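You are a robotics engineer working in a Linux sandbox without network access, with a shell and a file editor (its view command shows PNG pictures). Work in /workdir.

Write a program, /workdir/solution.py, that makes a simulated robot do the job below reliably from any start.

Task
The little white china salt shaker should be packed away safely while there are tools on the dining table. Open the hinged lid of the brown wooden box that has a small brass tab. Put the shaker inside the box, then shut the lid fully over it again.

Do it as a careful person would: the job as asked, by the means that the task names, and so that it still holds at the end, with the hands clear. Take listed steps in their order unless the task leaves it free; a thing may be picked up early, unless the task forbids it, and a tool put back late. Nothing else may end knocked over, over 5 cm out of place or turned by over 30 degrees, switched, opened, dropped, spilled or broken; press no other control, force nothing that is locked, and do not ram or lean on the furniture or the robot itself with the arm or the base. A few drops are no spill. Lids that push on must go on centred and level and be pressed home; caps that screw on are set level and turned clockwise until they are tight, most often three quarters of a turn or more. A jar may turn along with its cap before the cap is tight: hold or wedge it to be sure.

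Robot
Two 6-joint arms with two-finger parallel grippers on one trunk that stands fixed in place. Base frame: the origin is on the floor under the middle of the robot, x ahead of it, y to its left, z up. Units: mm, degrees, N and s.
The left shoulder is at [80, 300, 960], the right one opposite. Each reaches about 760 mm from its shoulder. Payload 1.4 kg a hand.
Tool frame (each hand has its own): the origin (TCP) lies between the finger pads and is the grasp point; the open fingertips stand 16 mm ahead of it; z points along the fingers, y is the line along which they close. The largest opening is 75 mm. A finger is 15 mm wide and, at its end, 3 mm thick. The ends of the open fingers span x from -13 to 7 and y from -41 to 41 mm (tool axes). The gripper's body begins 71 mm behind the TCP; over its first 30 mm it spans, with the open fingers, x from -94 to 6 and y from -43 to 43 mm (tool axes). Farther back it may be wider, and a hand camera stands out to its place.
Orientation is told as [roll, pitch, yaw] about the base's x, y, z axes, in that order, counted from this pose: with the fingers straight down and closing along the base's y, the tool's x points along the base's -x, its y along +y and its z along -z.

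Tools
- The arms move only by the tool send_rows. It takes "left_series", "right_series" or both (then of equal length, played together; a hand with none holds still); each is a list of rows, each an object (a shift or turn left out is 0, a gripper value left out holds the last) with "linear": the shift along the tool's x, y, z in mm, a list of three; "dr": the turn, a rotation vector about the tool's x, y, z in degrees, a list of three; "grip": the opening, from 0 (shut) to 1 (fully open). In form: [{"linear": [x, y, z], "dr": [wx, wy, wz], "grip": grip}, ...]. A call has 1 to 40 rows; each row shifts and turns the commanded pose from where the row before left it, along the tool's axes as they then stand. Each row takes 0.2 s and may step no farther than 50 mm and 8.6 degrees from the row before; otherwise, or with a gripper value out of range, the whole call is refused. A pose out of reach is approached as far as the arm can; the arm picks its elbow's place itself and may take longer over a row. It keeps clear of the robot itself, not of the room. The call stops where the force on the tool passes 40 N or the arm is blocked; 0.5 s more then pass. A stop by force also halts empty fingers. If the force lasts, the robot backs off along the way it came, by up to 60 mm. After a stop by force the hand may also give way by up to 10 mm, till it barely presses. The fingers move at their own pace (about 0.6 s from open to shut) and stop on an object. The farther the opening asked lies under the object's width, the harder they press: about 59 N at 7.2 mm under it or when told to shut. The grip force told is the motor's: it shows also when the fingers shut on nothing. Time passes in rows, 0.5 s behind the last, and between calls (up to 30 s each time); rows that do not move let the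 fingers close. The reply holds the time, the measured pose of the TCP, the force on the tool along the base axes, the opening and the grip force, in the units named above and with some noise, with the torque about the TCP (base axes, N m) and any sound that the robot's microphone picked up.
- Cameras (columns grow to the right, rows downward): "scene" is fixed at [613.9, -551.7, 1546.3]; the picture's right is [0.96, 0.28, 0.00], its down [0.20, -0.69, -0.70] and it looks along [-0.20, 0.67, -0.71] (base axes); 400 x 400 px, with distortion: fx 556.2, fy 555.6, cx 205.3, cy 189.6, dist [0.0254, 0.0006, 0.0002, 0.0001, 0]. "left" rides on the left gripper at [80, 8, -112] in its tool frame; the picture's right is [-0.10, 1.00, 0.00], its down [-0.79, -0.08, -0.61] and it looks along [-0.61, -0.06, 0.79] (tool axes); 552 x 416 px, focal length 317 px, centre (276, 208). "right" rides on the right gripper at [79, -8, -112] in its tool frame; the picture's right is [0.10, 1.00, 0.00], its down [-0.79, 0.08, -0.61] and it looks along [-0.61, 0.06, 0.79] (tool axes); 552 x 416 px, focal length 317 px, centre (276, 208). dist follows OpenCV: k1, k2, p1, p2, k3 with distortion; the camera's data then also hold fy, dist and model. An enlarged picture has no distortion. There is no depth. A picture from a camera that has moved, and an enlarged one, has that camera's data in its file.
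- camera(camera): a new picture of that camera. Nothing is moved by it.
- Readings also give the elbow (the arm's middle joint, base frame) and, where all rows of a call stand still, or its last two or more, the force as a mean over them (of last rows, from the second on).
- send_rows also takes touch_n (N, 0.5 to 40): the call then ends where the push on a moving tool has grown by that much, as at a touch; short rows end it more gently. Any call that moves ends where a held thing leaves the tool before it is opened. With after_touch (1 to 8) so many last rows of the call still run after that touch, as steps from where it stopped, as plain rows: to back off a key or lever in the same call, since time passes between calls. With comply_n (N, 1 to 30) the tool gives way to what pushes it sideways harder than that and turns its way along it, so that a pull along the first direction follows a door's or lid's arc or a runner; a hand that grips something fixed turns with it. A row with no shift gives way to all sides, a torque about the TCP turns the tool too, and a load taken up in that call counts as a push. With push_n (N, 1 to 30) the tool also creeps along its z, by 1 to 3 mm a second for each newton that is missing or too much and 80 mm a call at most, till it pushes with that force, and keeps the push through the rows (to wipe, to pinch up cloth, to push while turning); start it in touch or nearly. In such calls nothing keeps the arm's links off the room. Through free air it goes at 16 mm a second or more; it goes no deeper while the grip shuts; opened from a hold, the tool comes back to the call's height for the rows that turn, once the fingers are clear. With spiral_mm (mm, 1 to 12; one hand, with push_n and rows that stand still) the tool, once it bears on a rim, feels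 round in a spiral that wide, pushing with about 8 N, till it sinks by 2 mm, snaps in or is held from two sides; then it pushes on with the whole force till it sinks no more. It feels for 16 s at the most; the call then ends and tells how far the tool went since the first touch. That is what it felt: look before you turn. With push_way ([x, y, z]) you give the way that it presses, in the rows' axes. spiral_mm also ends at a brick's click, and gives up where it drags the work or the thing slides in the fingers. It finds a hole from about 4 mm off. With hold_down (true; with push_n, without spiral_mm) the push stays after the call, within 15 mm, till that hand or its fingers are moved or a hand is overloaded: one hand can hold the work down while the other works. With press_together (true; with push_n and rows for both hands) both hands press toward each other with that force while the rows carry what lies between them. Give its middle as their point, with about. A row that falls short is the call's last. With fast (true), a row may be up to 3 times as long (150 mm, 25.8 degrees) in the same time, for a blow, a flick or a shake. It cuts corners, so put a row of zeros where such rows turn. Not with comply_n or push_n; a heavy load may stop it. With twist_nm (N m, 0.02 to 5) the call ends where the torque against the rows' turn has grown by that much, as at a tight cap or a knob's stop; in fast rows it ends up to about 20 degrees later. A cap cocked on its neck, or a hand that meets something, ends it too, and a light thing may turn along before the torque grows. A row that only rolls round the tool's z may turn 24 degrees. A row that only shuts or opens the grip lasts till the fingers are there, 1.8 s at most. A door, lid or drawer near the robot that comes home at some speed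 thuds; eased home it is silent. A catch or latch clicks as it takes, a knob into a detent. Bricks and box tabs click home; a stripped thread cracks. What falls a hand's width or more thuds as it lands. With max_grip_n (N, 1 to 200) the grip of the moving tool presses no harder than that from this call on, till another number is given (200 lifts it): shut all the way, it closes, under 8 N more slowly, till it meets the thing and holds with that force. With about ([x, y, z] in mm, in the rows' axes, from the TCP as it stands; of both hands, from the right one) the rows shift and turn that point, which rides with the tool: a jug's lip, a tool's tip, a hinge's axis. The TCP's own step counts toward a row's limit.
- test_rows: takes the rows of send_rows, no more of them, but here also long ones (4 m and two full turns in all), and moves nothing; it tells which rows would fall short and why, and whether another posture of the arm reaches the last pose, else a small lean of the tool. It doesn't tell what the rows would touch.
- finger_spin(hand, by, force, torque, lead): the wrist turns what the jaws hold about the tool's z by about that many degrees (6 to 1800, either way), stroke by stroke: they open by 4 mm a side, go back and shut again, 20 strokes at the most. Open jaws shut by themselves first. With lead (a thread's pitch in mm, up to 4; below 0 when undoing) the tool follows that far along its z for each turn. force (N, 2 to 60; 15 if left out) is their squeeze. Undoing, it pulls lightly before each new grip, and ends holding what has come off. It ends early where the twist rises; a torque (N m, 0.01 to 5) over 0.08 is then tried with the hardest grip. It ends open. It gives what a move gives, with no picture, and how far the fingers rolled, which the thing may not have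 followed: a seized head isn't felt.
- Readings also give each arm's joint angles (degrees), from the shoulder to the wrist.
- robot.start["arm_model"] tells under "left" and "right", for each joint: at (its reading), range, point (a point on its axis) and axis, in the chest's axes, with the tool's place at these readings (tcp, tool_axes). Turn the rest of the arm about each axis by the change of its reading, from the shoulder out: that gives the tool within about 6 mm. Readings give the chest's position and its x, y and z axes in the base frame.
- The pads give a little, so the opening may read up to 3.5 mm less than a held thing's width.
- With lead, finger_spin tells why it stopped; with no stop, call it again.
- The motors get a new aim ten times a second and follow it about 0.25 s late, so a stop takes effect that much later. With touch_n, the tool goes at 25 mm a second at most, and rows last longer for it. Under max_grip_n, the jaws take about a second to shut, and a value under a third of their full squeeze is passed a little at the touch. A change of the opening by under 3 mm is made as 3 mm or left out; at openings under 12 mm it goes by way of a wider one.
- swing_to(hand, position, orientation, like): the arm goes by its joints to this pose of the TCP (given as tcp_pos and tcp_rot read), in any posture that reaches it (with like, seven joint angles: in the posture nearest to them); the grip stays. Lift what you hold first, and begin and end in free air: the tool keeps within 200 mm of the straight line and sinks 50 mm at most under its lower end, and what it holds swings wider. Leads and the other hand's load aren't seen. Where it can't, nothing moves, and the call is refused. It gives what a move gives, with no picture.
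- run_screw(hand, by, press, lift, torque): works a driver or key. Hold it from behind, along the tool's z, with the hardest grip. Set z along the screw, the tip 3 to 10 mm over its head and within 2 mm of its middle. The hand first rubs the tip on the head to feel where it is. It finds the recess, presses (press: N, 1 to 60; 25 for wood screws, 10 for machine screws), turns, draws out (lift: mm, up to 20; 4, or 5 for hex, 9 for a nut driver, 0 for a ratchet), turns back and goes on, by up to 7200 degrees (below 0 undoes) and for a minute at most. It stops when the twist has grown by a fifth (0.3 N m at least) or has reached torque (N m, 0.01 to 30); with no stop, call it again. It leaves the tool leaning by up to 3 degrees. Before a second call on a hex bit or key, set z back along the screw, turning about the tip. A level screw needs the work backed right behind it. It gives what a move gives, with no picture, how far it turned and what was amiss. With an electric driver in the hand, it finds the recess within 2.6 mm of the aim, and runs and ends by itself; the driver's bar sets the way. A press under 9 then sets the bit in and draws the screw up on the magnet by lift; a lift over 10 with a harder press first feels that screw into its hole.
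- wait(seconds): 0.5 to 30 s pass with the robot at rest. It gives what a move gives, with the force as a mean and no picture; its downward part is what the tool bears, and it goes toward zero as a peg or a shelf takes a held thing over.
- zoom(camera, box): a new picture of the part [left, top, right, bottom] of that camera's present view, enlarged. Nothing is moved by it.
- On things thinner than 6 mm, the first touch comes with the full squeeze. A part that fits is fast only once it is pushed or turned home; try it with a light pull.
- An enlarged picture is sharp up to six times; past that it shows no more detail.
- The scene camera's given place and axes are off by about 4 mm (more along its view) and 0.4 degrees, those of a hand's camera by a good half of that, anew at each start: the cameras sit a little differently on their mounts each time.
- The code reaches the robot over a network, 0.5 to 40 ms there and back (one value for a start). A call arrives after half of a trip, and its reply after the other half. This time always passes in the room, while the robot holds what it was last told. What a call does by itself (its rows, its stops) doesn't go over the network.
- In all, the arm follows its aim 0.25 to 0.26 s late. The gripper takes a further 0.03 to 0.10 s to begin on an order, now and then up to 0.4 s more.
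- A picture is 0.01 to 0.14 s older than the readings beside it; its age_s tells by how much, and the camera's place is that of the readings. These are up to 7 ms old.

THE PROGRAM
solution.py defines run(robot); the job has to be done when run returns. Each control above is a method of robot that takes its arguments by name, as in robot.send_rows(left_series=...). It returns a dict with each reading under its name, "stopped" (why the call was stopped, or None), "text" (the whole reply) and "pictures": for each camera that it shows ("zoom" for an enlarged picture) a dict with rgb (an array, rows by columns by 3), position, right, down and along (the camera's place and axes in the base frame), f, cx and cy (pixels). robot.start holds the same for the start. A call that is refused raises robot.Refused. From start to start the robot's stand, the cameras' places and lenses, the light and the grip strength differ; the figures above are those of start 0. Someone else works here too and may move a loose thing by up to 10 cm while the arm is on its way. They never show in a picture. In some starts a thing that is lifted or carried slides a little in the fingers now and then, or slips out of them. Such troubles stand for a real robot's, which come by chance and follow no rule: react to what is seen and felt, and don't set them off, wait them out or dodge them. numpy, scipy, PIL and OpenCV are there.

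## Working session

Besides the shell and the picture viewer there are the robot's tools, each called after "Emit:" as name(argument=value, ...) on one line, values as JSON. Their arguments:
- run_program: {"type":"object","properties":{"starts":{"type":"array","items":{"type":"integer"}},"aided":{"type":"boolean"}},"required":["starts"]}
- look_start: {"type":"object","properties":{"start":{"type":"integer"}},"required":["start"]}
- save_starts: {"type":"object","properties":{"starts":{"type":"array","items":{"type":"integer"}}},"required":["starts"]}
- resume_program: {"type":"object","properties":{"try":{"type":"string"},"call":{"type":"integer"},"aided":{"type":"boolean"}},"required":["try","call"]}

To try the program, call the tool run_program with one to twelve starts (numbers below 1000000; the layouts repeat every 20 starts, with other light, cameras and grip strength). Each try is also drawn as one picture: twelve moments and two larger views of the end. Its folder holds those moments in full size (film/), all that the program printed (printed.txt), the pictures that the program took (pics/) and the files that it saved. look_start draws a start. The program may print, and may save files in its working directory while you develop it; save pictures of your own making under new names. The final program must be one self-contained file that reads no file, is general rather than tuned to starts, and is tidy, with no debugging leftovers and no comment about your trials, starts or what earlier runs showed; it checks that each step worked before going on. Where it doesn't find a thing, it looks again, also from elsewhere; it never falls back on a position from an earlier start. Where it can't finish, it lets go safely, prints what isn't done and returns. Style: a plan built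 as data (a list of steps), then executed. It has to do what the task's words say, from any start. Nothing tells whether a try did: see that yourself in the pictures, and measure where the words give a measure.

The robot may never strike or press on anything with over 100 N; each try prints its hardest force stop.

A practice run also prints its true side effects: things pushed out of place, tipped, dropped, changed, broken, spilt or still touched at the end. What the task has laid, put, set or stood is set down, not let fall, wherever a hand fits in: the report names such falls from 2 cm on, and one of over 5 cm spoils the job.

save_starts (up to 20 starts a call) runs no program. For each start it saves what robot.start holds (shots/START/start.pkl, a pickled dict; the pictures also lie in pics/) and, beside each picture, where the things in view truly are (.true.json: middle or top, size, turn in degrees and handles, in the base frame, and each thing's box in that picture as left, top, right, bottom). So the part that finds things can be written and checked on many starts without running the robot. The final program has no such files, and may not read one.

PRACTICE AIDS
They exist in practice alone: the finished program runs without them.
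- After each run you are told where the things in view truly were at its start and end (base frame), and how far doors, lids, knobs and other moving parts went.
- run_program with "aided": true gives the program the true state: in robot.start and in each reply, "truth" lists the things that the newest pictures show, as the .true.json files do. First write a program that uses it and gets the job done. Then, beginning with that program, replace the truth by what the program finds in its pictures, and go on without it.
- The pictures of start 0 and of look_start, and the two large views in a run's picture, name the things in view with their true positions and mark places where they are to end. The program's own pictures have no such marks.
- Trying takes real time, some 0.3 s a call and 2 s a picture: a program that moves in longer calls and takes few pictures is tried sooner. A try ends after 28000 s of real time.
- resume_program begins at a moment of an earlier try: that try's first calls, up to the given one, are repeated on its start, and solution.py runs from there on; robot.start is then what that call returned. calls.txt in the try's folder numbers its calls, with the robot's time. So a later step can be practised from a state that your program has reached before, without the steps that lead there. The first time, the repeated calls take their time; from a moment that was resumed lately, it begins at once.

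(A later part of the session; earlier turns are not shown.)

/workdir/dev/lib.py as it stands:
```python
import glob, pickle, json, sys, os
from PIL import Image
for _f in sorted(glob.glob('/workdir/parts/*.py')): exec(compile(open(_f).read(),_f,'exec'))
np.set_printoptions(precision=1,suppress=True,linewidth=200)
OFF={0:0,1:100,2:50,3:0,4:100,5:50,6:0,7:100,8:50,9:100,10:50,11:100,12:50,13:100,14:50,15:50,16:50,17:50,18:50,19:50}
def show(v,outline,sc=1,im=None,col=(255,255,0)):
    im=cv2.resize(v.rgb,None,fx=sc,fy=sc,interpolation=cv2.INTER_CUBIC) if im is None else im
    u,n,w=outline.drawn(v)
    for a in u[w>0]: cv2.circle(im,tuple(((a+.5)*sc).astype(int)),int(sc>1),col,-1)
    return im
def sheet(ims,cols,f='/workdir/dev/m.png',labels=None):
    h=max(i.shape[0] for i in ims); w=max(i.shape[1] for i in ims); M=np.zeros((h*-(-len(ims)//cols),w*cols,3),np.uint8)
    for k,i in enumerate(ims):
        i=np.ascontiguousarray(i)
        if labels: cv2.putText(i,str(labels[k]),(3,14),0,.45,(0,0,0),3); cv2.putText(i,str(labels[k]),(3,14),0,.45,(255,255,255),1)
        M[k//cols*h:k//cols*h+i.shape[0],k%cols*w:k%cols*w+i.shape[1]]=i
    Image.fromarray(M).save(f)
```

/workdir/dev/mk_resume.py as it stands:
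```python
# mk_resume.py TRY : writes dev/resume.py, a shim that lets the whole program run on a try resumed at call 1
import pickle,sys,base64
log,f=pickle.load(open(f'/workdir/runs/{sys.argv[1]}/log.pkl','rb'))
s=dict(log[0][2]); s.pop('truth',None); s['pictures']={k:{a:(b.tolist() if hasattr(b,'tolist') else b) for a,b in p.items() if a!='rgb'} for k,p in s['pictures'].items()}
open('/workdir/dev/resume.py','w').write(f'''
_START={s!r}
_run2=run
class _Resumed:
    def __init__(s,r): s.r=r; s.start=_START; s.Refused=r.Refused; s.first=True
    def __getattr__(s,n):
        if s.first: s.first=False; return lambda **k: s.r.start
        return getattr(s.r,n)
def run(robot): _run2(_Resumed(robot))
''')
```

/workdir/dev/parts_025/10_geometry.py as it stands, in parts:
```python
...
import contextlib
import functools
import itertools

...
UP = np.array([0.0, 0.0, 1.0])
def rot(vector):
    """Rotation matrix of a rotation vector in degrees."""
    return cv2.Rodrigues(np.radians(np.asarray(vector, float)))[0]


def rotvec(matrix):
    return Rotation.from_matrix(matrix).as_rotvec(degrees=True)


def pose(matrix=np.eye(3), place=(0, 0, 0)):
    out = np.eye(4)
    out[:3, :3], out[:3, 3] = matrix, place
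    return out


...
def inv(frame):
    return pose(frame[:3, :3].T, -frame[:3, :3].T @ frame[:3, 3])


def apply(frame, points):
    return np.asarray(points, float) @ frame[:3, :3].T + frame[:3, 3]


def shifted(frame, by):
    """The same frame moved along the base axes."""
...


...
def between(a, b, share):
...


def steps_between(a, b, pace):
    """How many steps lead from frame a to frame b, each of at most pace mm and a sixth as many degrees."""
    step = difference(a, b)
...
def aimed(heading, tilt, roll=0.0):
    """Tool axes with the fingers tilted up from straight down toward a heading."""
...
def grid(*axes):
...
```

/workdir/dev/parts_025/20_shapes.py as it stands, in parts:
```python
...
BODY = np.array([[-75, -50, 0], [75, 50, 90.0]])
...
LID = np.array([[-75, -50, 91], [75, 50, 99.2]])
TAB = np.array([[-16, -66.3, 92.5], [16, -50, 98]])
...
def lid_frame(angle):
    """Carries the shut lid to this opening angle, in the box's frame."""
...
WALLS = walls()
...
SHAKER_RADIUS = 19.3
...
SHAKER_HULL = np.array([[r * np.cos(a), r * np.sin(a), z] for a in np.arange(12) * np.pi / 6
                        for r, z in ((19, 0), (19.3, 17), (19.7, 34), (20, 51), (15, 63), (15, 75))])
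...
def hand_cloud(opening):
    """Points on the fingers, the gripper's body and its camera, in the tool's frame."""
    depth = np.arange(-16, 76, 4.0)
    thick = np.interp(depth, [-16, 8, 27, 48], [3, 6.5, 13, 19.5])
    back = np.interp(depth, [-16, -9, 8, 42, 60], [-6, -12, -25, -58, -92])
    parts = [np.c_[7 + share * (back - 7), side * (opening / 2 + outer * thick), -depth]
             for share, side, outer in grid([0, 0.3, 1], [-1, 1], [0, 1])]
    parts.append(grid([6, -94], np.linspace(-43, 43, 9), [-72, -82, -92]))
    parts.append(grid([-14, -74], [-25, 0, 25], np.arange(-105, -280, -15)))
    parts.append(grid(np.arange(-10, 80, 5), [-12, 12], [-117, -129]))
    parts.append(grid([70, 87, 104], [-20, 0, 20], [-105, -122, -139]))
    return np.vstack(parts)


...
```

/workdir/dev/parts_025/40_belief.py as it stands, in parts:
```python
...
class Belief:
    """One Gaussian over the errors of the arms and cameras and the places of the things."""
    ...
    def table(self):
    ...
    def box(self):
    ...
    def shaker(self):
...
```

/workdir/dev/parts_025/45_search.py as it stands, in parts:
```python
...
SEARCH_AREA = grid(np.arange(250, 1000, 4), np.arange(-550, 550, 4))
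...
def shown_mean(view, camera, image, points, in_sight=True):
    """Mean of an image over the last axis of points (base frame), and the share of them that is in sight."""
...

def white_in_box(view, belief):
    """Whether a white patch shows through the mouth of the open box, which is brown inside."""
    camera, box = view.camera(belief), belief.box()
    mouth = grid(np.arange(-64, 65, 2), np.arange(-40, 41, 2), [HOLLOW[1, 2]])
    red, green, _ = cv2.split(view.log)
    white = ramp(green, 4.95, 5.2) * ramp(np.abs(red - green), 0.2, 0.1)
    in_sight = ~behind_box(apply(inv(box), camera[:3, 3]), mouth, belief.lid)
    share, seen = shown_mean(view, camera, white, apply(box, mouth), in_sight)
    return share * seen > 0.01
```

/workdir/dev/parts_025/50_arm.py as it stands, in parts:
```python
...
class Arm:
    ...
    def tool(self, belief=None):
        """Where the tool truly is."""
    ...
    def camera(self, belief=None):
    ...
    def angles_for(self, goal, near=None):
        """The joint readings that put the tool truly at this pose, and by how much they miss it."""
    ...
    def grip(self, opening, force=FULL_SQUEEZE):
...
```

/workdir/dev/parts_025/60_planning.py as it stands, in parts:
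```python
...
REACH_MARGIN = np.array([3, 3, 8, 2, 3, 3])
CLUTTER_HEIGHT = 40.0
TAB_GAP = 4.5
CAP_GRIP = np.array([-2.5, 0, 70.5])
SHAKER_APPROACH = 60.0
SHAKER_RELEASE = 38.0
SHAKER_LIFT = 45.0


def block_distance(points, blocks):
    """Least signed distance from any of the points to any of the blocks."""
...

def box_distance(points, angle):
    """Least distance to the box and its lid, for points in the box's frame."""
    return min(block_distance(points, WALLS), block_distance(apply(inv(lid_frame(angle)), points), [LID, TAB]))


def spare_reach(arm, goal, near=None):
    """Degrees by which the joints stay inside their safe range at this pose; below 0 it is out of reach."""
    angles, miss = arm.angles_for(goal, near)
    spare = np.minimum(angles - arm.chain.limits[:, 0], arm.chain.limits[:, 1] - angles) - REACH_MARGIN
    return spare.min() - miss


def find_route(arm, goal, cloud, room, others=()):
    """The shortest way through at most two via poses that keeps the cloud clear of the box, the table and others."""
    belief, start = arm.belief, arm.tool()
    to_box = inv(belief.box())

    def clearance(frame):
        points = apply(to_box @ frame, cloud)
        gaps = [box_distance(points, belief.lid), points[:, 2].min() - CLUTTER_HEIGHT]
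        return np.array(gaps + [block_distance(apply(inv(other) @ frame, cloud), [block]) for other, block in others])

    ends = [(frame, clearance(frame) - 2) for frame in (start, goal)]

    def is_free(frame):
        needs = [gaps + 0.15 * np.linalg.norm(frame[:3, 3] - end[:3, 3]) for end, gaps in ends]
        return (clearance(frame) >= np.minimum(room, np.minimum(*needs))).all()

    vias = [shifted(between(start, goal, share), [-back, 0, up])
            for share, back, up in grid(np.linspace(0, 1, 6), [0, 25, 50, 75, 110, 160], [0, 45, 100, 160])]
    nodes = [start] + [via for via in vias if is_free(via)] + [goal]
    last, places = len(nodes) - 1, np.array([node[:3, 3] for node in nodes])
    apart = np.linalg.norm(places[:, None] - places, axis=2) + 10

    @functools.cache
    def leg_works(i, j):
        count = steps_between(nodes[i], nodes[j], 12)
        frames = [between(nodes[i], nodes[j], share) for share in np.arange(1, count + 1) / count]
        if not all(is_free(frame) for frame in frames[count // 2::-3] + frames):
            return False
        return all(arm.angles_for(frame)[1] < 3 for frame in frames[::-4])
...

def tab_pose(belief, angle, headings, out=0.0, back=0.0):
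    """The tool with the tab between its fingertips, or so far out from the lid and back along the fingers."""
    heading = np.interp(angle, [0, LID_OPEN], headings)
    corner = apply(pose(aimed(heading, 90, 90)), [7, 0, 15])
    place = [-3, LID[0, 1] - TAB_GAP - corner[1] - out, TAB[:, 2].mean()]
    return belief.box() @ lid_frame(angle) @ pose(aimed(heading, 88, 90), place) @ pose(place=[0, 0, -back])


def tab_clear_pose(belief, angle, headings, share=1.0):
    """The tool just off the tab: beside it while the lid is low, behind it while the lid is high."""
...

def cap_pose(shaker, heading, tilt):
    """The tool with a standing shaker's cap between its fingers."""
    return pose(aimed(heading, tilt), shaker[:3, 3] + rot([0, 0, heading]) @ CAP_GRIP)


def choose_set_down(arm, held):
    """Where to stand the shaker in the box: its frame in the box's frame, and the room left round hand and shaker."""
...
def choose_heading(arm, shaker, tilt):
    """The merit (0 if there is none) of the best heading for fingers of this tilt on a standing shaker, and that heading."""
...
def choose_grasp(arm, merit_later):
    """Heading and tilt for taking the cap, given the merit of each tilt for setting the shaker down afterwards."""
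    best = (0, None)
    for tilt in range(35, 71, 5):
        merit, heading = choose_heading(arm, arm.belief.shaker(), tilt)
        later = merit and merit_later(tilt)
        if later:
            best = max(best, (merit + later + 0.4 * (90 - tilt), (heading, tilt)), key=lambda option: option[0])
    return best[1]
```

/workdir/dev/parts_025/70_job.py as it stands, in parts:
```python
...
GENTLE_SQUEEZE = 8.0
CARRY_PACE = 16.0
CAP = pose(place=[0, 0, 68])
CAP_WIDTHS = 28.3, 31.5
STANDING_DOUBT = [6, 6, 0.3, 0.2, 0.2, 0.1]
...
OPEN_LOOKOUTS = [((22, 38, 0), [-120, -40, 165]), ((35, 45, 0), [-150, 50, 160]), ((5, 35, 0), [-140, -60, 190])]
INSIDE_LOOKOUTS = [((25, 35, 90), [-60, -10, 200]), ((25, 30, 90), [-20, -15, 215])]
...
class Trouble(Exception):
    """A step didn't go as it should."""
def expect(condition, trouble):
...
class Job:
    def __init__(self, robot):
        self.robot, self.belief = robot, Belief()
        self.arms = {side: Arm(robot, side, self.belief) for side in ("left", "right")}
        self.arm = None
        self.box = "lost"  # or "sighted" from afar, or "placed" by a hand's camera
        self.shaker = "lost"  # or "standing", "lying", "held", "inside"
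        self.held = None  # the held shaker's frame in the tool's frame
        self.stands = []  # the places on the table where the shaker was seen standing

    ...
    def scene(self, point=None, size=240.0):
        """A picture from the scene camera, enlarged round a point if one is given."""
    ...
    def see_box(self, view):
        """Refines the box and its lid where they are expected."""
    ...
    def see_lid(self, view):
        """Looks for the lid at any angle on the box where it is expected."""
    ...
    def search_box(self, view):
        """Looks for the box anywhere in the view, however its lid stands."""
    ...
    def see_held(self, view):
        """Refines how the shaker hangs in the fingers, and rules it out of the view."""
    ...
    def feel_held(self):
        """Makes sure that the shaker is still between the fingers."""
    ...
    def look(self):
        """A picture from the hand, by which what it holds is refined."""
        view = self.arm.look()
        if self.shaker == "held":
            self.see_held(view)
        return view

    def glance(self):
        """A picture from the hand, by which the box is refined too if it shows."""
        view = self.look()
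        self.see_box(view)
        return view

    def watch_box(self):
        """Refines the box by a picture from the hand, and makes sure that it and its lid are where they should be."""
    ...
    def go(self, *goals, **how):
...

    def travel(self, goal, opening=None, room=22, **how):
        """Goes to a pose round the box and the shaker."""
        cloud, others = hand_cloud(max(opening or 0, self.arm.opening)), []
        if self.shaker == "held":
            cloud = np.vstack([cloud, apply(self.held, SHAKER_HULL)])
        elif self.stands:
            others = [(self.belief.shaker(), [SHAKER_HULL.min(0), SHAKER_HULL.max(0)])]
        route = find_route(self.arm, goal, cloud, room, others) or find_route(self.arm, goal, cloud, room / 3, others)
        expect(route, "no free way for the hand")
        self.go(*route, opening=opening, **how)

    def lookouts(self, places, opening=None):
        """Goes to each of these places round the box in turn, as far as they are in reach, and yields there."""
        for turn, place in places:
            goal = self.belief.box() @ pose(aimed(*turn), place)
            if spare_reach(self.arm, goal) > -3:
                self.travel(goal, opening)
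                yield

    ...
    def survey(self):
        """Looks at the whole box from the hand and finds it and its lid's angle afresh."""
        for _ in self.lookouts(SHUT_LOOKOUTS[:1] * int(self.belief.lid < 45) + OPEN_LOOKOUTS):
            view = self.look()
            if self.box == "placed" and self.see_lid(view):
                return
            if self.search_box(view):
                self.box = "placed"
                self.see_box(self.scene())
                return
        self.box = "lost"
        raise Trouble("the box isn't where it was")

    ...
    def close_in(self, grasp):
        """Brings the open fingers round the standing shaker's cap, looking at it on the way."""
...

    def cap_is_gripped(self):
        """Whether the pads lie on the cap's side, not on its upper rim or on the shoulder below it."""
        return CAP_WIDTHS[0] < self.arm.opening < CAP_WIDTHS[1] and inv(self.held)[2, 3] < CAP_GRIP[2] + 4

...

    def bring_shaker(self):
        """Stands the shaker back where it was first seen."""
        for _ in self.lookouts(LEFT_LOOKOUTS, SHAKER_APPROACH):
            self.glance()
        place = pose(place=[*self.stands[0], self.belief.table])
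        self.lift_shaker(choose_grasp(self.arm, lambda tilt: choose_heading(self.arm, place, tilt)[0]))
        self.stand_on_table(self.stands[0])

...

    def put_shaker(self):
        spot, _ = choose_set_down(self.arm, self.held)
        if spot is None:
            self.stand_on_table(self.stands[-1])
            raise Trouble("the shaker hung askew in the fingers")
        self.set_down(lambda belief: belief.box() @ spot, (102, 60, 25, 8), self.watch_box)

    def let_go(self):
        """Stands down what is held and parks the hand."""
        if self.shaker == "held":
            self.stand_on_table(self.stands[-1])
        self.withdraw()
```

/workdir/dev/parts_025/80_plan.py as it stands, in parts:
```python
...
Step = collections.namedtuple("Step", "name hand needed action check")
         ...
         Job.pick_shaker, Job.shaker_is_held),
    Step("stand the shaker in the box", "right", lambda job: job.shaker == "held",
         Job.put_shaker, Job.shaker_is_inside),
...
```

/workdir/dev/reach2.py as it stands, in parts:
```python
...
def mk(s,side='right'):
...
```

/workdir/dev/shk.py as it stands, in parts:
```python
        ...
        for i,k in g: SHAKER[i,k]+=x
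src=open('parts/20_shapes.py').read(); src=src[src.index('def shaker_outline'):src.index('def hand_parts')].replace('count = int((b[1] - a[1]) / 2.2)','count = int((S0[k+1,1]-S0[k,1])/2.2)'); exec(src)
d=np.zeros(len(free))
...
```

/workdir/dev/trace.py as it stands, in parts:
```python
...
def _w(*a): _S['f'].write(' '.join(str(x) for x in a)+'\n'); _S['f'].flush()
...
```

```bash
cd /workdir && python3 - <<'E'
import re
def sub(f,a,b,n=1):
    s=open(f).read(); assert s.count(a)>=1,(f,a); open(f,'w').write(s.replace(a,b) if n==0 else s.replace(a,b,n))
sub('parts/10_geometry.py','import functools\n','import heapq\n')
sub('parts/20_shapes.py','''    depth = np.arange(-16, 76, 4.0)
    thick = np.interp(depth, [-16, 8, 27, 48], [3, 6.5, 13, 19.5])''','''    depth = np.arange(-16, 70, 4.0)
    thick = np.interp(depth, [-16, 8, 27, 48, 62], [3, 6.5, 13, 21, 28])''')
s=open('parts/60_planning.py').read()
a=s.index('def box_distance'); b=s.index('def tab_pose')
s=s[:a]+'''def box_distance(points, angle):
    """Least distance to the box and its lid, for points in the box's frame."""
    return min(block_distance(points, WALLS), block_distance(apply(inv(lid_frame(angle)), points), [LID, TAB]))


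def spare_reach(arm, goal, near=None):
    """Degrees by which the joints stay inside their safe range at this pose; below 0 it is out of reach."""
    angles, miss = arm.angles_for(goal, near)
    spare = np.minimum(angles - arm.chain.limits[:, 0], arm.chain.limits[:, 1] - angles) - REACH_MARGIN
    return spare.min() - miss


def find_route(arm, goal, vias, cloud, room, others=()):
    """The shortest way through some of the via poses that keeps a cloud on the hand clear of the box and of others."""
    start, to_box = arm.tool(), inv(arm.belief.box())

    def clearance(frame):
        gaps = [block_distance(apply(inv(other) @ frame, cloud), [block]) for other, block in others]
        return np.array([box_distance(apply(to_box @ frame, cloud), arm.belief.lid), *gaps])

    ends = [(frame, clearance(frame) - 2) for frame in (start, goal)]

    def is_free(frame):
        needs = [gaps + 0.15 * np.linalg.norm(frame[:3, 3] - end[:3, 3]) for end, gaps in ends]
        return (clearance(frame) >= np.minimum(room, np.minimum(*needs))).all()

    def leg_works(a, b):
        count = steps_between(a, b, 12)
        shares = list(np.arange(1, count + 1) / count)
        return (all(is_free(between(a, b, share)) for share in shares[count // 2::-3] + shares)
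                and all(arm.angles_for(between(a, b, share))[1] < 3 for share in shares[::-4]))

    nodes = [start, goal, *filter(is_free, vias)]
    places = np.array([node[:3, 3] for node in nodes])
    apart = np.linalg.norm(places[:, None] - places, axis=2) + 10
    queue, unreached = [(0, 0, [0])], set(range(len(nodes)))
    while queue:
        _, length, route = heapq.heappop(queue)
        here = route[-1]
        if here in unreached and (here == 0 or leg_works(nodes[route[-2]], nodes[here])):
            if here == 1:
                return [nodes[k] for k in route[1:]]
            unreached.remove(here)
            for k in unreached:
                heapq.heappush(queue, (length + apart[here, k] + 1.2 * apart[k, 1], length + apart[here, k], route + [k]))
    return None


def air_vias(start, goal):
    """Poses behind and above the straight way between two."""
    return [shifted(between(start, goal, share), [-back, 0, up])
            for share, back, up in grid(np.linspace(0, 1, 6), [0, 25, 50, 75, 110, 160], [0, 45, 100, 160])]


def corner_vias(belief, goal):
    """Poses at a goal's height and attitude that lead the held shaker closely round the box's corners."""
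    height = (inv(belief.box()) @ goal)[2, 3]
    places = [[x * (BODY[1, 0] + gap * np.cos(turn)), y * (BODY[1, 1] + gap * np.sin(turn)), height]
              for x, y, gap, turn in grid([-1, 1], [-1, 1], [29, 34, 42], np.radians([20, 70]))]
    return [pose(goal[:3, :3], place) for place in apply(belief.box(), places)]


'''+s[b:]
s=s.replace('''CAP_GRIP = np.array([-2.5, 0, 70.5])
''','').replace('SHAKER_LIFT = 45.0\n','SHAKER_LIFT = 45.0\nSHAKER_HOVER = 13.0\n')
s=s.replace('''def cap_pose(shaker, heading, tilt):
    """The tool with a standing shaker's cap between its fingers."""
    return pose(aimed(heading, tilt), shaker[:3, 3] + rot([0, 0, heading]) @ CAP_GRIP)
''','''def seat_height(tilt):
    """How high over the shaker's foot the TCP is when fingers of this tilt hold the cap right above the shoulder."""
    return 82.0 - 0.21 * tilt


def cap_pose(shaker, heading, tilt):
    """The tool with a standing shaker's cap between its fingers; in closing they ride up the shoulder to their seat."""
    return pose(aimed(heading, tilt), shaker[:3, 3] + rot([0, 0, heading]) @ [-2.5, 0, seat_height(tilt) - 1.5])
''')
open('parts/60_planning.py','w').write(s)
E
cat > dev/room4.py <<'E'
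exec(open('/workdir/dev/reach2.py').read().split("if __name__")[0])
import time
for s in (0,2,1):
  a,b=mk(s); print('stand',580+OFF[s])
  for tilt in range(40,71,5):
    held=inv(cap_pose(np.eye(4),0,tilt)); spot,room=choose_set_down(a,held)
    if spot is None: print(tilt,None); continue
    m=choose_heading(a,b.shaker(),tilt)
    out=[tilt,spot[:2,3],round(rotvec(spot[:3,:3])[2]),round(room,1),'pick',round(m[0],1),m[1]]
    if m[1] is not None:
        a.angles=a.angles_for(shifted(cap_pose(b.shaker(),m[1],tilt),13*UP))[0]
        goal=b.box()@pose(spot[:3,:3],[-5,-100,13])@inv(held); t=time.time()
        r=find_route(a,goal,corner_vias(b,goal),np.vstack([hand_cloud(30),apply(held,SHAKER_HULL)]),6)
        out+=[r and [(inv(b.box())@x@held)[:2,3].round() for x in r],round(time.time()-t,1)]
        a.angles=a.chain.home
    print(*out)
E
python3 dev/room4.py | sed 's/array//g'
```

```text
stand 580
40 [-30.  -4.] 5 8.0 pick 47.5 15 None 0.0
45 [-30.  -4.] 5 7.0 pick 47.5 5 None 0.0
50 [-20.   0.] 10 6.1 pick 47.5 -5 None 0.0
55 [-10.  12.] 35 4.5 pick 47.5 -10 None 0.0
60 [-10.   8.] 15 3.3 pick 47.5 -15 [([-105.,   62.]), ([-105.,  -61.]), ([-84., -81.]), ([  -5., -100.])] 0.1
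65 None
70 None
stand 630
40 [-30.  -4.] 5 8.0 pick 0 None
45 [-30.  -4.] 5 7.0 pick 41.6 25 None 0.0
50 [-20.   0.] 10 6.1 pick 47.5 15 None 0.0
55 [-10.  12.] 35 4.5 pick 47.5 5 None 0.0
60 [-10.   8.] 15 3.3 pick 47.5 -5 [([-105.,   62.]), ([-105.,  -61.]), ([-84., -81.]), ([  -5., -100.])] 0.1
65 None
70 None
stand 680
40 None
45 [-30.  -4.] 5 7.0 pick 0 None
50 [-20.   0.] 10 6.1 pick 0 None
55 [-10.  12.] 35 4.5 pick 42.4 25 None 0.0
60 [-10.   8.] 15 3.3 pick 47.5 15 None 0.0
65 None
70 None
```

```bash
cd /workdir && cat > dev/room5.py <<'E'
exec(open('/workdir/dev/reach2.py').read().split("if __name__")[0])
a,b=mk(2)
for tilt in (45,50,55,60,65):
    held=inv(cap_pose(np.eye(4),0,tilt)); spot,room=choose_set_down(a,held)
    if spot is None: continue
    c=hand_cloud(38); P=apply(spot@inv(held),c); d=np.array([box_distance(p[None],99) for p in P]); k=np.argsort(d)[:4]
    print(tilt,spot[:2,3],[(c[i].round().tolist(),P[i].round().tolist(),round(d[i],1)) for i in k])
    goal=b.box()@pose(spot[:3,:3],[-5,-100,13])@inv(held); cloud=np.vstack([hand_cloud(30),apply(held,SHAKER_HULL)])
    print('  ',[round(box_distance(apply(inv(b.box())@v,cloud),99)) for v in corner_vias(b,goal)[:12]],spare_reach(a,goal))
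    print('  ',[round(box_distance(apply(pose(spot[:3,:3],[-107,y,13])@inv(held),cloud),99)) for y in range(100,-100,-10)])
E
python3 dev/room5.py | sed 's/np.float64//g'
```

```text
45 [-30.  -4.] [([7.0, -34.0, -32.0], [-57.0, -40.0, 94.0], (7.0)), ([7.0, -32.0, -28.0], [-54.0, -39.0, 91.0], (7.5)), ([-23.0, 47.0, -64.0], [-66.0, 40.0, 138.0], (7.9)), ([7.0, -35.0, -36.0], [-60.0, -42.0, 97.0], (8.0))]
   [8, 7, 13, 11, 21, 19, 7, -4, 11, -2, 16, -2] 50.5493248628569
   [8, 11, 11, 11, 14, 12, 12, 12, 12, 12, 12, 12, 12, 12, 12, 12, 15, 18, 23, 29]
50 [-20.   0.] [([7.0, -35.0, -36.0], [-48.0, -41.0, 93.0], (6.1)), ([7.0, -37.0, -40.0], [-51.0, -43.0, 96.0], (6.6)), ([7.0, -34.0, -32.0], [-45.0, -39.0, 91.0], (7.2)), ([-23.0, 47.0, -64.0], [-65.0, 40.0, 134.0], (7.5))]
   [8, 6, 12, 11, 20, 18, 7, -2, 12, 0, 20, 0] 58.482336832904394
   [14, 15, 19, 16, 14, 13, 12, 12, 12, 12, 12, 12, 12, 12, 12, 12, 14, 18, 24, 29]
55 [-10.  12.] [([7.0, -38.0, -44.0], [-23.0, -44.0, 94.0], (4.5)), ([-92.0, 46.0, -60.0], [-35.0, 50.0, 184.0], (5.0)), ([7.0, -37.0, -40.0], [-21.0, -41.0, 92.0], (5.5)), ([7.0, 38.0, -44.0], [-67.0, 19.0, 94.0], (5.7))]
   [9, 7, 13, 11, 21, 19, 5, -3, 10, -4, 18, -3] 60.8357572074105
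   [7, 7, 12, 15, 11, 10, 10, 10, 10, 10, 10, 10, 10, 10, 10, 12, 15, 18, 24, 32]
60 [-10.   8.] [([7.0, -40.0, -48.0], [-46.0, -43.0, 91.0], (3.3)), ([7.0, -42.0, -52.0], [-48.0, -46.0, 93.0], (3.3)), ([7.0, 42.0, -52.0], [-70.0, 35.0, 93.0], (3.4)), ([-23.0, 46.0, -60.0], [-64.0, 41.0, 123.0], (4.4))]
   [7, 5, 12, 10, 20, 18, 6, 2, 11, 5, 19, 11] 62.65006725385386
   [29, 29, 21, 15, 13, 13, 13, 13, 13, 13, 13, 13, 13, 13, 13, 13, 14, 19, 24, 30]
```

```bash
cd /workdir && python3 - <<'E'
def sub(f,a,b):
    s=open(f).read(); assert s.count(a)==1,(f,a); open(f,'w').write(s.replace(a,b))
s=open('parts/60_planning.py').read()
a=s.index('def corner_vias'); b=s.index('def tab_pose')
s=s[:a]+'''def ring_vias(belief, goal):
    """Poses at a goal's height and attitude that lie closely round the box."""
    places = grid(np.arange(-135, 136, 5), np.arange(-120, 121, 10), [(inv(belief.box()) @ goal)[2, 3]])
    gaps = np.linalg.norm(np.maximum(np.abs(places) - BODY[1], 0)[:, :2], axis=1)
    corners = (np.abs(places) > BODY[1])[:, :2].all(1)
    return [pose(goal[:3, :3], place) for place in apply(belief.box(), places[corners & (gaps < 70)])]


'''+s[b:]
open('parts/60_planning.py','w').write(s)
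sub('parts/60_planning.py','SHAKER_RELEASE = 38.0','SHAKER_RELEASE = 36.0')
sub('parts/60_planning.py','range(35, 71, 5)','range(45, 71, 5)')
E
sed -i 's/corner_vias/ring_vias/' dev/room4.py; python3 dev/room4.py | sed 's/array//g'
```

```text
stand 580
40 [-30.  -4.] 5 8.9 pick 47.5 15 None 0.2
45 [-30.  -4.] 5 7.8 pick 47.5 5 [([-108.,  110.]), ([-103.,  -70.]), ([  -5., -100.])] 0.5
50 [-20.   0.] 10 6.9 pick 47.5 -5 [([-103.,  110.]), ([-103.,  -60.]), ([-78., -90.]), ([  -5., -100.])] 0.8
55 [-10.  12.] 35 4.9 pick 47.5 -10 [([-108.,  101.]), ([-103.,  -59.]), ([-83., -79.]), ([  -5., -100.])] 0.9
60 [ 0. 12.] 20 3.8 pick 47.5 -15 [([-103.,   61.]), ([-103.,  -59.]), ([-83., -79.]), ([  -5., -100.])] 0.9
65 None
70 None
stand 630
40 [-30.  -4.] 5 8.9 pick 0 None
45 [-30.  -4.] 5 7.8 pick 41.6 25 [([-108.,  110.]), ([-103.,  -70.]), ([  -5., -100.])] 0.6
50 [-20.   0.] 10 6.9 pick 47.5 15 [([-103.,  110.]), ([-103.,  -60.]), ([-78., -90.]), ([  -5., -100.])] 0.8
55 [-10.  12.] 35 4.9 pick 47.5 5 [([-108.,  101.]), ([-103.,  -59.]), ([-83., -79.]), ([  -5., -100.])] 0.8
60 [ 0. 12.] 20 3.8 pick 47.5 -5 [([-108.,   61.]), ([-103.,  -59.]), ([-83., -79.]), ([  -5., -100.])] 0.8
65 None
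70 None
stand 680
40 None
45 [-30.  -4.] 5 7.8 pick 0 None
50 [-20.   0.] 10 6.9 pick 0 None
55 [-10.  12.] 35 4.9 pick 42.4 25 [([-108.,  101.]), ([-103.,  -59.]), ([-83., -79.]), ([  -5., -100.])] 0.7
60 [ 0. 12.] 20 3.8 pick 47.5 15 [([-103.,   91.]), ([-103.,  -59.]), ([-83., -79.]), ([  -5., -100.])] 0.7
65 None
70 None
```

```bash
cd /workdir && python3 - <<'E'
def sub(f,a,b):
    s=open(f).read(); assert s.count(a)==1,(f,a); open(f,'w').write(s.replace(a,b))
s=open('parts/60_planning.py').read()
a=s.index('def ring_vias'); b=s.index('def tab_pose')
s=s[:a]+'''def corner_vias(belief, goal):
    """Poses at a goal's height and attitude that lie closely round the box's corners."""
    height = (inv(belief.box()) @ goal)[2, 3]
    places = [(BODY[1] * [1, 1, 0] + rot([0, 0, turn]) @ [gap, 0, height]) * [x, y, 1]
              for x, y, gap, turn in grid([-1, 1], [-1, 1], [29, 34, 46, 68], [0, 25, 45, 65, 90])]
    return [pose(goal[:3, :3], place) for place in apply(belief.box(), places)]


'''+s[b:]
open('parts/60_planning.py','w').write(s)
sub('parts/60_planning.py','axis=2) + 10','axis=2) + 3')
sub('parts/60_planning.py','CLUTTER_HEIGHT = 40.0','CLUTTER = np.array([[-2000, -2000, -1000], [2000, 2000, 40]])  # where other things may lie, in the box\'s frame')

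sub('parts/45_search.py','''def white_in_box''','''class Cloth:
    """Where bare tablecloth has been seen."""

    def __init__(self):
        self.bare = np.zeros(len(SEARCH_AREA), bool)

    def note(self, view, belief):
        points = np.c_[SEARCH_AREA, np.full(len(SEARCH_AREA), belief.table)]
        self.bare |= np.multiply(*shown_mean(view, view.camera(belief), view.cloth, points[:, None])) > 0.5

    def is_bare_along(self, places, belief):
        """Whether the shaker's foot finds nothing in its way from the first of these places through the others."""
        track = np.vstack([np.linspace(a, b, 25) for a, b in itertools.pairwise(np.array(places)[:, :2])])
        track = track[np.linalg.norm(track - track[0], axis=1) > 2 * SHAKER_RADIUS]
        return all(self.bare[np.linalg.norm(SEARCH_AREA - place, axis=1) < 15].mean() > 0.6 for place in track)


def white_in_box''')
sub('parts/45_search.py','def is_bare_along(self, places, belief)','def is_bare_along(self, places)')
sub('parts/45_search.py','''3, 25)]



''','''3, 25)]


''')
J='parts/70_job.py'
sub(J,'CARRY_PACE = 16.0\n','HOVER_PACE = 10.0\nCROSSING_HEIGHT = 102.0\nBOX_FRONT = np.array([-5, -100, 0])\n')
sub(J,'''self.robot, self.belief = robot, Belief()''','''self.robot, self.belief, self.cloth = robot, Belief(), Cloth()''')
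sub(J,'''            self.see_held(view)
        return view''','''            self.see_held(view)
        return view''')
sub(J,'''        view = self.look()
        self.see_box(view)
        return view
''','''        view = self.look()
        if self.see_box(view):
            self.cloth.note(view, self.belief)
        return view
''')
sub(J,'''            if self.box == "placed" and self.see_lid(view):
                return
            if self.search_box(view):
                self.box = "placed"
                self.see_box(self.scene())
                return
''','''            if not (self.box == "placed" and self.see_lid(view)):
                if not self.search_box(view):
                    continue
                self.box = "placed"
                self.see_box(self.scene())
            self.cloth.note(view, self.belief)
            return
''')
s=open(J).read()
a=s.index('    def travel('); b=s.index('    def lookouts(')
s=s[:a]+'''    def moving_points(self, opening=None):
        """Points on the hand and on what it holds, in the tool's frame."""
        cloud = hand_cloud(max(opening or 0, self.arm.opening))
        return np.vstack([cloud, apply(self.held, SHAKER_HULL)]) if self.shaker == "held" else cloud

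    def travel(self, goal, opening=None, room=22, **how):
        """Goes through the air to a pose, round the box and the shaker."""
        others = [(self.belief.box(), CLUTTER)]
        if self.stands and self.shaker != "held":
            others.append((self.belief.shaker(), [SHAKER_HULL.min(0), SHAKER_HULL.max(0)]))
        search = self.arm, goal, air_vias(self.arm.tool(), goal), self.moving_points(opening)
        route = find_route(*search, room, others) or find_route(*search, room / 3, others)
        expect(route, "no free way for the hand")
        self.go(*route, opening=opening, **how)

'''+s[b:]
a=s.index('    def cap_is_gripped'); b=s.index('    def bring_shaker')
s=s[:a]+'''    def held_attitude(self):
        """The heading and tilt of the fingers in the held shaker's frame."""
        x, y, z = inv(self.held)[:3, 2]
        return np.degrees([np.arctan2(y, x), np.arccos(-z)])

    def cap_is_gripped(self):
        """Whether the pads lie on the cap's side, not on its upper rim or on the shoulder below it."""
        seated = inv(self.held)[2, 3] < seat_height(self.held_attitude()[1]) + 3
        return seated and CAP_WIDTHS[0] < self.arm.opening < CAP_WIDTHS[1]

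    def check_hold(self):
        """Stands the shaker down to take it anew if it has slid in the fingers."""
        self.glance()
        if not self.cap_is_gripped():
            self.stand_on_table(self.stands[-1])
            raise Trouble("the shaker slid in the fingers")

    def lift_shaker(self, grasp):
        """Takes the standing shaker gently by its cap and lifts it just off the table."""
        arm, belief = self.arm, self.belief
        expect(grasp, "the shaker is out of reach")
        self.close_in(grasp)
        arm.grip(0, GENTLE_SQUEEZE)
        self.stands.append(belief["shaker"][:2])
        self.held = inv(arm.tool()) @ pose(rot([0, 0, grasp[0]]), belief.shaker()[:3, 3])
        self.shaker = "held"
        self.feel_held()
        self.glance()
        if not self.cap_is_gripped():
            self.shaker = "standing"
            arm.grip(SHAKER_APPROACH)
            self.go(arm.tool() @ pose(place=[0, 0, -50]), pace=10)
            raise Trouble("the fingers didn't meet the cap squarely")
        self.go(shifted(arm.tool(), SHAKER_HOVER * UP), pace=4, within=3)
        self.check_hold()

    def over(self, spot, height):
        """The tool with the held shaker so high over a spot."""
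        return shifted(spot @ inv(self.held), height * UP)

    def hover_to(self, spot):
        """Carries the shaker close over the table to a spot, where the way is bare; tells whether it did."""
        arm, goal = self.arm, self.over(spot, SHAKER_HOVER)
        route = spare_reach(arm, goal) > 0 and find_route(arm, goal, corner_vias(self.belief, goal), self.moving_points(), 6)
        if not (route and self.cloth.is_bare_along([(tool @ self.held)[:3, 3] for tool in [arm.tool(), *route]])):
            return False
        self.go(*route, pace=HOVER_PACE, within=3)
        self.stands.append(spot[:2, 3])
        return True

    def lift_over(self, spot, height):
        """Lifts the shaker straight up to a height over a spot and carries it there."""
        goal = self.over(spot, height)
        self.travel(shifted(self.arm.tool(), max(goal[2, 3] - self.arm.tool()[2, 3], 1) * UP), room=6, pace=8)
        self.glance()
        self.travel(self.over(spot, height), room=12, pace=12, within=3)

    def set_down(self, spot, heights, look):
        """Lowers the shaker through these heights onto a spot (its frame for a belief) and lets go."""
        arm, belief = self.arm, self.belief
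        for height in heights:
            look()
            self.go(self.over(spot(belief), height), pace=8, within=2.2)
        look()
        self.go(self.over(spot(belief), -2), pace=3)
        arm.grip(SHAKER_RELEASE)
        belief.put_shaker(spot(belief), STANDING_DOUBT)
        self.shaker = "lost"
        self.go(shifted(arm.tool(), 50 * UP), pace=8)

    def stand_on_table(self, place):
        askew, tilt = self.held_attitude()
        heading = choose_heading(self.arm, pose(place=[*place, self.belief.table]), tilt)[1]
        expect(heading is not None, "no room to stand the shaker on the table")

        def spot(belief):
            return pose(rot([0, 0, heading - askew]), [*place, belief.table])

        if not self.hover_to(spot(self.belief)):
            self.lift_over(spot(self.belief), SHAKER_LIFT)
        self.set_down(spot, [8], self.glance)

'''+s[b:]
a=s.index('    def put_shaker'); b=s.index('    def let_go')
s=s[:a]+'''    def spot_in_box(self):
        spot, _ = choose_set_down(self.arm, self.held)
        if spot is None:
            self.stand_on_table(self.stands[-1])
            raise Trouble("the shaker hung askew in the fingers")
        return spot

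    def carry_shaker(self):
        """Takes the shaker round the open lid at a height from which a slip does it no harm."""
        if self.hover_to(self.belief.box() @ pose(self.spot_in_box()[:3, :3], BOX_FRONT)):
            self.check_hold()

    def put_shaker(self):
        spot = self.spot_in_box()
        self.lift_over(self.belief.box() @ spot, CROSSING_HEIGHT)
        self.set_down(lambda belief: belief.box() @ spot, (60, 25, 8), self.watch_box)

'''+s[b:]
open(J,'w').write(s)
sub('parts/80_plan.py','''    Step("stand the shaker in the box"''','''    Step("carry the shaker to the box's front", "right", lambda job: job.shaker == "held",
         Job.carry_shaker, Job.shaker_is_held),
    Step("stand the shaker in the box"''')
E
cat >> dev/trace.py <<'E'
_bare=Cloth.is_bare_along
def _b(s,places):
    r=_bare(s,places); im=np.uint8(s.bare.reshape(-1,275)*200); im=cv2.cvtColor(cv2.resize(im,None,fx=4,fy=4,interpolation=0),cv2.COLOR_GRAY2BGR)
    px=lambda p:(int(p[1]+552),int(p[0]-248))
    for a,b in zip(places,places[1:]): cv2.line(im,px(a),px(b),(0,0,255),2)
    cv2.polylines(im,[np.array([px(p) for p in apply(_S['job'].belief.box(),[[-75,-50,0],[75,-50,0],[75,50,0],[-75,50,0]])])],True,(255,0,0))
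    _S['nb']=_S.get('nb',0)+1; cv2.imwrite(f'bare{_S["nb"]}.png',im[150:600,280:850]); _w('  bare',r,[np.round(p[:2]).tolist() for p in places]); return r
Cloth.is_bare_along=_b
E
sed -i 's/ring_vias/corner_vias/' dev/room4.py; python3 dev/room4.py | sed 's/array//g' | grep -E "^(45|55|60)"; python3 dev/mk_resume.py 018_start25; dev/build.sh dev/spy.py dev/trace.py dev/resume.py
```

```text
45 [-30.  -4.] 5 7.8 pick 47.5 5 [([-121.,   98.]), ([-107.,  -50.]), ([-87., -81.]), ([  -5., -100.])] 0.3
55 [-10.  12.] 35 4.9 pick 47.5 -10 [([-102.,  113.]), ([-119.,   51.]), ([-99., -61.]), ([-73., -83.]), ([  -5., -100.])] 0.2
60 [ 0. 12.] 20 3.8 pick 47.5 -15 [([-103.,   65.]), ([-107.,  -49.]), ([-87., -80.]), ([  -5., -100.])] 0.3
45 [-30.  -4.] 5 7.8 pick 41.6 25 [([-121.,   98.]), ([-107.,  -50.]), ([-87., -81.]), ([  -5., -100.])] 0.3
55 [-10.  12.] 35 4.9 pick 47.5 5 [([-102.,  113.]), ([-119.,   51.]), ([-99., -61.]), ([-73., -83.]), ([  -5., -100.])] 0.2
60 [ 0. 12.] 20 3.8 pick 47.5 -5 [([-105.,   83.]), ([-107.,  -49.]), ([-87., -80.]), ([  -5., -100.])] 0.3
45 [-30.  -4.] 5 7.8 pick 0 None
55 [-10.  12.] 35 4.9 pick 42.4 25 [([-102.,  113.]), ([-119.,   51.]), ([-99., -61.]), ([-73., -83.]), ([  -5., -100.])] 0.1
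60 [ 0. 12.] 20 3.8 pick 47.5 15 [([-101.,  112.]), ([-107.,  -49.]), ([-87., -80.]), ([  -5., -100.])] 0.2
```

```bash
cd /workdir && python3 - <<'E'
s=open('parts/60_planning.py').read()
a=s.index('def corner_vias'); b=s.index('def tab_pose')
s=s[:a]+'''def corner_vias(belief, goal):
    """Poses at a goal's height and attitude that lie closely round the box's corners."""
    height, gaps = (inv(belief.box()) @ goal)[2, 3], [0, 10, 21, 28, 33, 45, 65]
    places = [[x * (BODY[1, 0] + beside), y * (BODY[1, 1] + before), height]
              for x, y, beside, before in grid([-1, 1], [-1, 1], gaps, gaps) if min(beside, before) < 40]
    return [pose(goal[:3, :3], place) for place in apply(belief.box(), places)]


'''+s[b:]
s=s.replace('1.2 * apart[k, 1]','apart[k, 1]')
open('parts/60_planning.py','w').write(s)
E
python3 dev/room4.py | sed 's/array//g' | grep -E "^(45|50|55|60)"; cat > dev/rt.py <<'E'
exec(open('/workdir/dev/reach2.py').read().split("if __name__")[0])
import time
for s in (0,1):
  a,b=mk(s); others=[(b.box(),CLUTTER),(b.shaker(),[SHAKER_HULL.min(0),SHAKER_HULL.max(0)])]
  goals=[b.box()@pose(aimed(*t),p) for t,p in OPEN_LOOKOUTS[:1]]+[cap_pose(b.shaker(),25,55)@pose(place=[0,0,-105])]+[b.box()@pose(aimed(*t),p) for t,p in INSIDE_LOOKOUTS[:1]]+[tab_clear_pose(b,99,[20,20]),a.parking,b.box()@pose(aimed(20,55),[0,0,40])]
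  for g in goals:
    t=time.time(); r=find_route(a,g,air_vias(a.tool(),g),hand_cloud(60),22,others); print(r and [x[:3,3].round() for x in r],round(time.time()-t,2)); a.angles=a.angles_for(g)[0]
E
python3 dev/rt.py | sed 's/array//g'
```

```text
45 [-30.  -4.] 5 7.8 pick 47.5 5 [([-106.,  115.]), ([-101.,  -71.]), ([-83., -78.]), ([  -5., -100.])] 0.6
50 [-20.   0.] 10 6.9 pick 47.5 -5 [([-94., 115.]), ([-106.,   95.]), ([-101.,  -60.]), ([-94., -78.]), ([  -5., -100.])] 0.6
55 [-10.  12.] 35 4.9 pick 47.5 -10 [([-101.,  116.]), ([-118.,   51.]), ([-101.,  -49.]), ([-94., -70.]), ([-83., -77.]), ([  -5., -100.])] 0.7
60 [ 0. 12.] 20 3.8 pick 47.5 -15 [([-106.,   61.]), ([-101.,  -59.]), ([-83., -82.]), ([  -5., -100.])] 0.7
45 [-30.  -4.] 5 7.8 pick 41.6 25 [([-106.,  115.]), ([-101.,  -71.]), ([-83., -78.]), ([  -5., -100.])] 0.6
50 [-20.   0.] 10 6.9 pick 47.5 15 [([-94., 115.]), ([-106.,   95.]), ([-101.,  -60.]), ([-94., -78.]), ([  -5., -100.])] 0.6
55 [-10.  12.] 35 4.9 pick 47.5 5 [([-101.,  116.]), ([-118.,   51.]), ([-101.,  -49.]), ([-94., -70.]), ([-83., -77.]), ([  -5., -100.])] 0.6
60 [ 0. 12.] 20 3.8 pick 47.5 -5 [([-101.,   79.]), ([-106.,  -49.]), ([-83., -82.]), ([  -5., -100.])] 0.5
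45 [-30.  -4.] 5 7.8 pick 0 None
50 [-20.   0.] 10 6.9 pick 0 None
55 [-10.  12.] 35 4.9 pick 42.4 25 [([-101.,  116.]), ([-118.,   51.]), ([-101.,  -49.]), ([-94., -70.]), ([-83., -77.]), ([  -5., -100.])] 0.5
60 [ 0. 12.] 20 3.8 pick 47.5 15 [([-101.,   96.]), ([-106.,  -49.]), ([-83., -82.]), ([  -5., -100.])] 0.5
[([ 460., -100.,  925.])] 0.11
[([451.,  58., 889.])] 0.12
[([442., -19., 932.]), ([456., -44., 946.]), ([520., -70., 960.])] 0.29
[([ 522.,  -54., 1012.]), ([530.,  10., 997.])] 0.17
[([ 438., -154., 1034.]), ([ 377., -263.,  984.])] 0.16
None 44.21
[([ 560., -100.,  925.])] 0.14
[([551.,  58., 889.])] 0.1
[([542., -19., 932.]), ([556., -44., 946.]), ([620., -70., 960.])] 0.27
[([ 599.,  -38., 1020.]), ([630.,  10., 997.])] 0.42
[([605.,  10., 997.]), ([ 378., -263.,  984.])] 0.2
None 49.4
```

```bash
cd /workdir && python3 - <<'E'
def sub(f,a,b):
    s=open(f).read(); assert s.count(a)==1,(f,a); open(f,'w').write(s.replace(a,b))
P='parts/60_planning.py'
sub(P,'axis=2) + 3','axis=2) + 1')
sub(P,'''    while queue:
        _, length, route = heapq.heappop(queue)
        here = route[-1]
        if here in unreached and (here == 0 or leg_works(nodes[route[-2]], nodes[here])):
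            if here == 1:
''','''    while queue and queue[0][0] < 2 * apart[0, 1] + 250:
        _, length, route = heapq.heappop(queue)
        here = route[-1]
        if here in unreached and (here == 0 or leg_works(nodes[route[-2]], nodes[here])):
            if here == 1:
''')
J='parts/70_job.py'
s=open(J).read()
a=s.index('    def spot_in_box'); b=s.index('    def let_go')
s=s[:a]+'''    def carry_shaker(self):
        """Takes the shaker round the open lid at a height from which a slip does it no harm."""
        if self.hover_to(self.belief.box() @ pose(rot([0, 0, PASSING_HEADING - self.held_attitude()[0]]), BOX_FRONT)):
            self.check_hold()

    def put_shaker(self):
        spot, _ = choose_set_down(self.arm, self.held)
        if spot is None:
            self.stand_on_table(self.stands[-1])
            raise Trouble("the shaker hung askew in the fingers")
        self.lift_over(self.belief.box() @ spot, CROSSING_HEIGHT)
        self.set_down(lambda belief: belief.box() @ spot, (60, 25, 8), self.watch_box)

'''+s[b:]
s=s.replace('BOX_FRONT =','PASSING_HEADING = 5.0\nBOX_FRONT =')
open(J,'w').write(s)
E
sed -i 's/pose(spot\[:3,:3\],\[-5,-100,13\])/pose(rot([0,0,5]),[-5,-100,13])/' dev/room4.py; python3 dev/room4.py | sed 's/array//g' | grep -E "^(45|50|55|60)" | head -4;  python3 dev/rt.py | sed 's/array//g' | head -6; dev/build.sh dev/spy.py dev/trace.py dev/resume.py
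```

```text
45 [-30.  -4.] 5 7.8 pick 47.5 5 [([-106.,  115.]), ([-106.,   83.]), ([-101.,  -60.]), ([-94., -71.]), ([-83., -83.]), ([  -5., -100.])] 0.4
50 [-20.   0.] 10 6.9 pick 47.5 -5 [([-94., 115.]), ([-106.,   50.]), ([-101.,  -60.]), ([-83., -83.]), ([  -5., -100.])] 0.4
55 [-10.  12.] 35 4.9 pick 47.5 -10 [([-83., 115.]), ([-106.,   50.]), ([-101.,  -60.]), ([-83., -83.]), ([  -5., -100.])] 0.4
60 [ 0. 12.] 20 3.8 pick 47.5 -15 [([-94.,  78.]), ([-101.,   60.]), ([-106.,  -50.]), ([-94., -78.]), ([  -5., -100.])] 0.5
[([ 460., -100.,  925.])] 0.09
[([451.,  58., 889.])] 0.1
[([442., -19., 932.]), ([456., -44., 946.]), ([520., -70., 960.])] 0.21
[([ 522.,  -54., 1012.]), ([530.,  10., 997.])] 0.14
[([ 438., -154., 1034.]), ([ 377., -263.,  984.])] 0.14
None 28.36
```

Emit:
resume_program(try="018_start25", call=1, aided=true)

```text
start 25: the program ran to its end; ended at 294 s after 160 calls; force stops 0; side effects: none; picture: runs/028_start25/film.png
truly, at the start (base frame, mm): recipe box lid middle [630.0, -62.0, 855.0], turned to -0.0 degrees (shut 0.0, open 100.0); salt shaker middle [581.0, 95.0, 797.0], turned -90.0 degrees; recipe box middle [630.0, -60.0, 805.0], turned 0.0 degrees; tape measure middle [652.0, 250.0, 784.0], turned -28.0 degrees; rolled socks middle [708.0, -219.0, 784.0]; claw hammer middle [681.0, 168.0, 774.0], turned -124.0 degrees; impact driver middle [741.0, 106.0, 893.0], turned 28.0 degrees; driver trigger middle [761.0, 117.0, 901.0], slid to -0.0 (shut 0.0, open 7.0); driver battery middle [742.0, 107.0, 785.0], turned 28.0 degrees; driver bit middle [808.0, 142.0, 947.0], turned to 0.0 degrees (shut 0.0, open 360.0)
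truly, at the end (base frame, mm): recipe box lid middle [630.0, -62.0, 855.0], turned to -0.0 degrees (shut 0.0, open 100.0); recipe box middle [630.0, -60.0, 805.0], turned 0.0 degrees; tape measure middle [652.0, 250.0, 784.0], turned -28.0 degrees; claw hammer middle [681.0, 168.0, 774.0], turned -124.0 degrees; driver battery release button middle [691.0, 80.0, 780.0], slid to -0.0 (shut 0.0, open 3.0); impact driver middle [741.0, 106.0, 893.0], turned 28.0 degrees; rolled socks middle [708.0, -219.0, 784.0]; driver trigger middle [761.0, 117.0, 901.0], slid to -0.0 (shut 0.0, open 7.0); driver battery middle [742.0, 107.0, 785.0], turned 28.0 degrees; driver bit middle [808.0, 142.0, 947.0], turned to 0.0 degrees (shut 0.0, open 360.0)
truly, parts that move: recipe box lid turns from 0 (shut) to 100 (open) degrees: -0 at the start, -0 to 98.9 on the way, -0 at the end; driver trigger slides from 0 (shut) to 7 (open) mm: -0 at the start, -0 to -0 on the way, -0 at the end; driver bit turns from 0 (shut) to 360 (open) degrees: 0 at the start, 0 to 0 on the way, 0 at the end; driver battery release button slides from 0 (shut) to 3 (open) mm: -0 at the start, -0 to -0 on the way, -0 at the end
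   !! stopped in row 21 (right hand): the held thing left the tool; the commanded pose is now the measured one ['stopped in row 21 (right hand): the held thing left the tool; the commanded pose is now the measured one']
carry the shaker to the box's front: the shaker slipped out of the fingers
Done: the shaker is in the box and the lid is shut.
```

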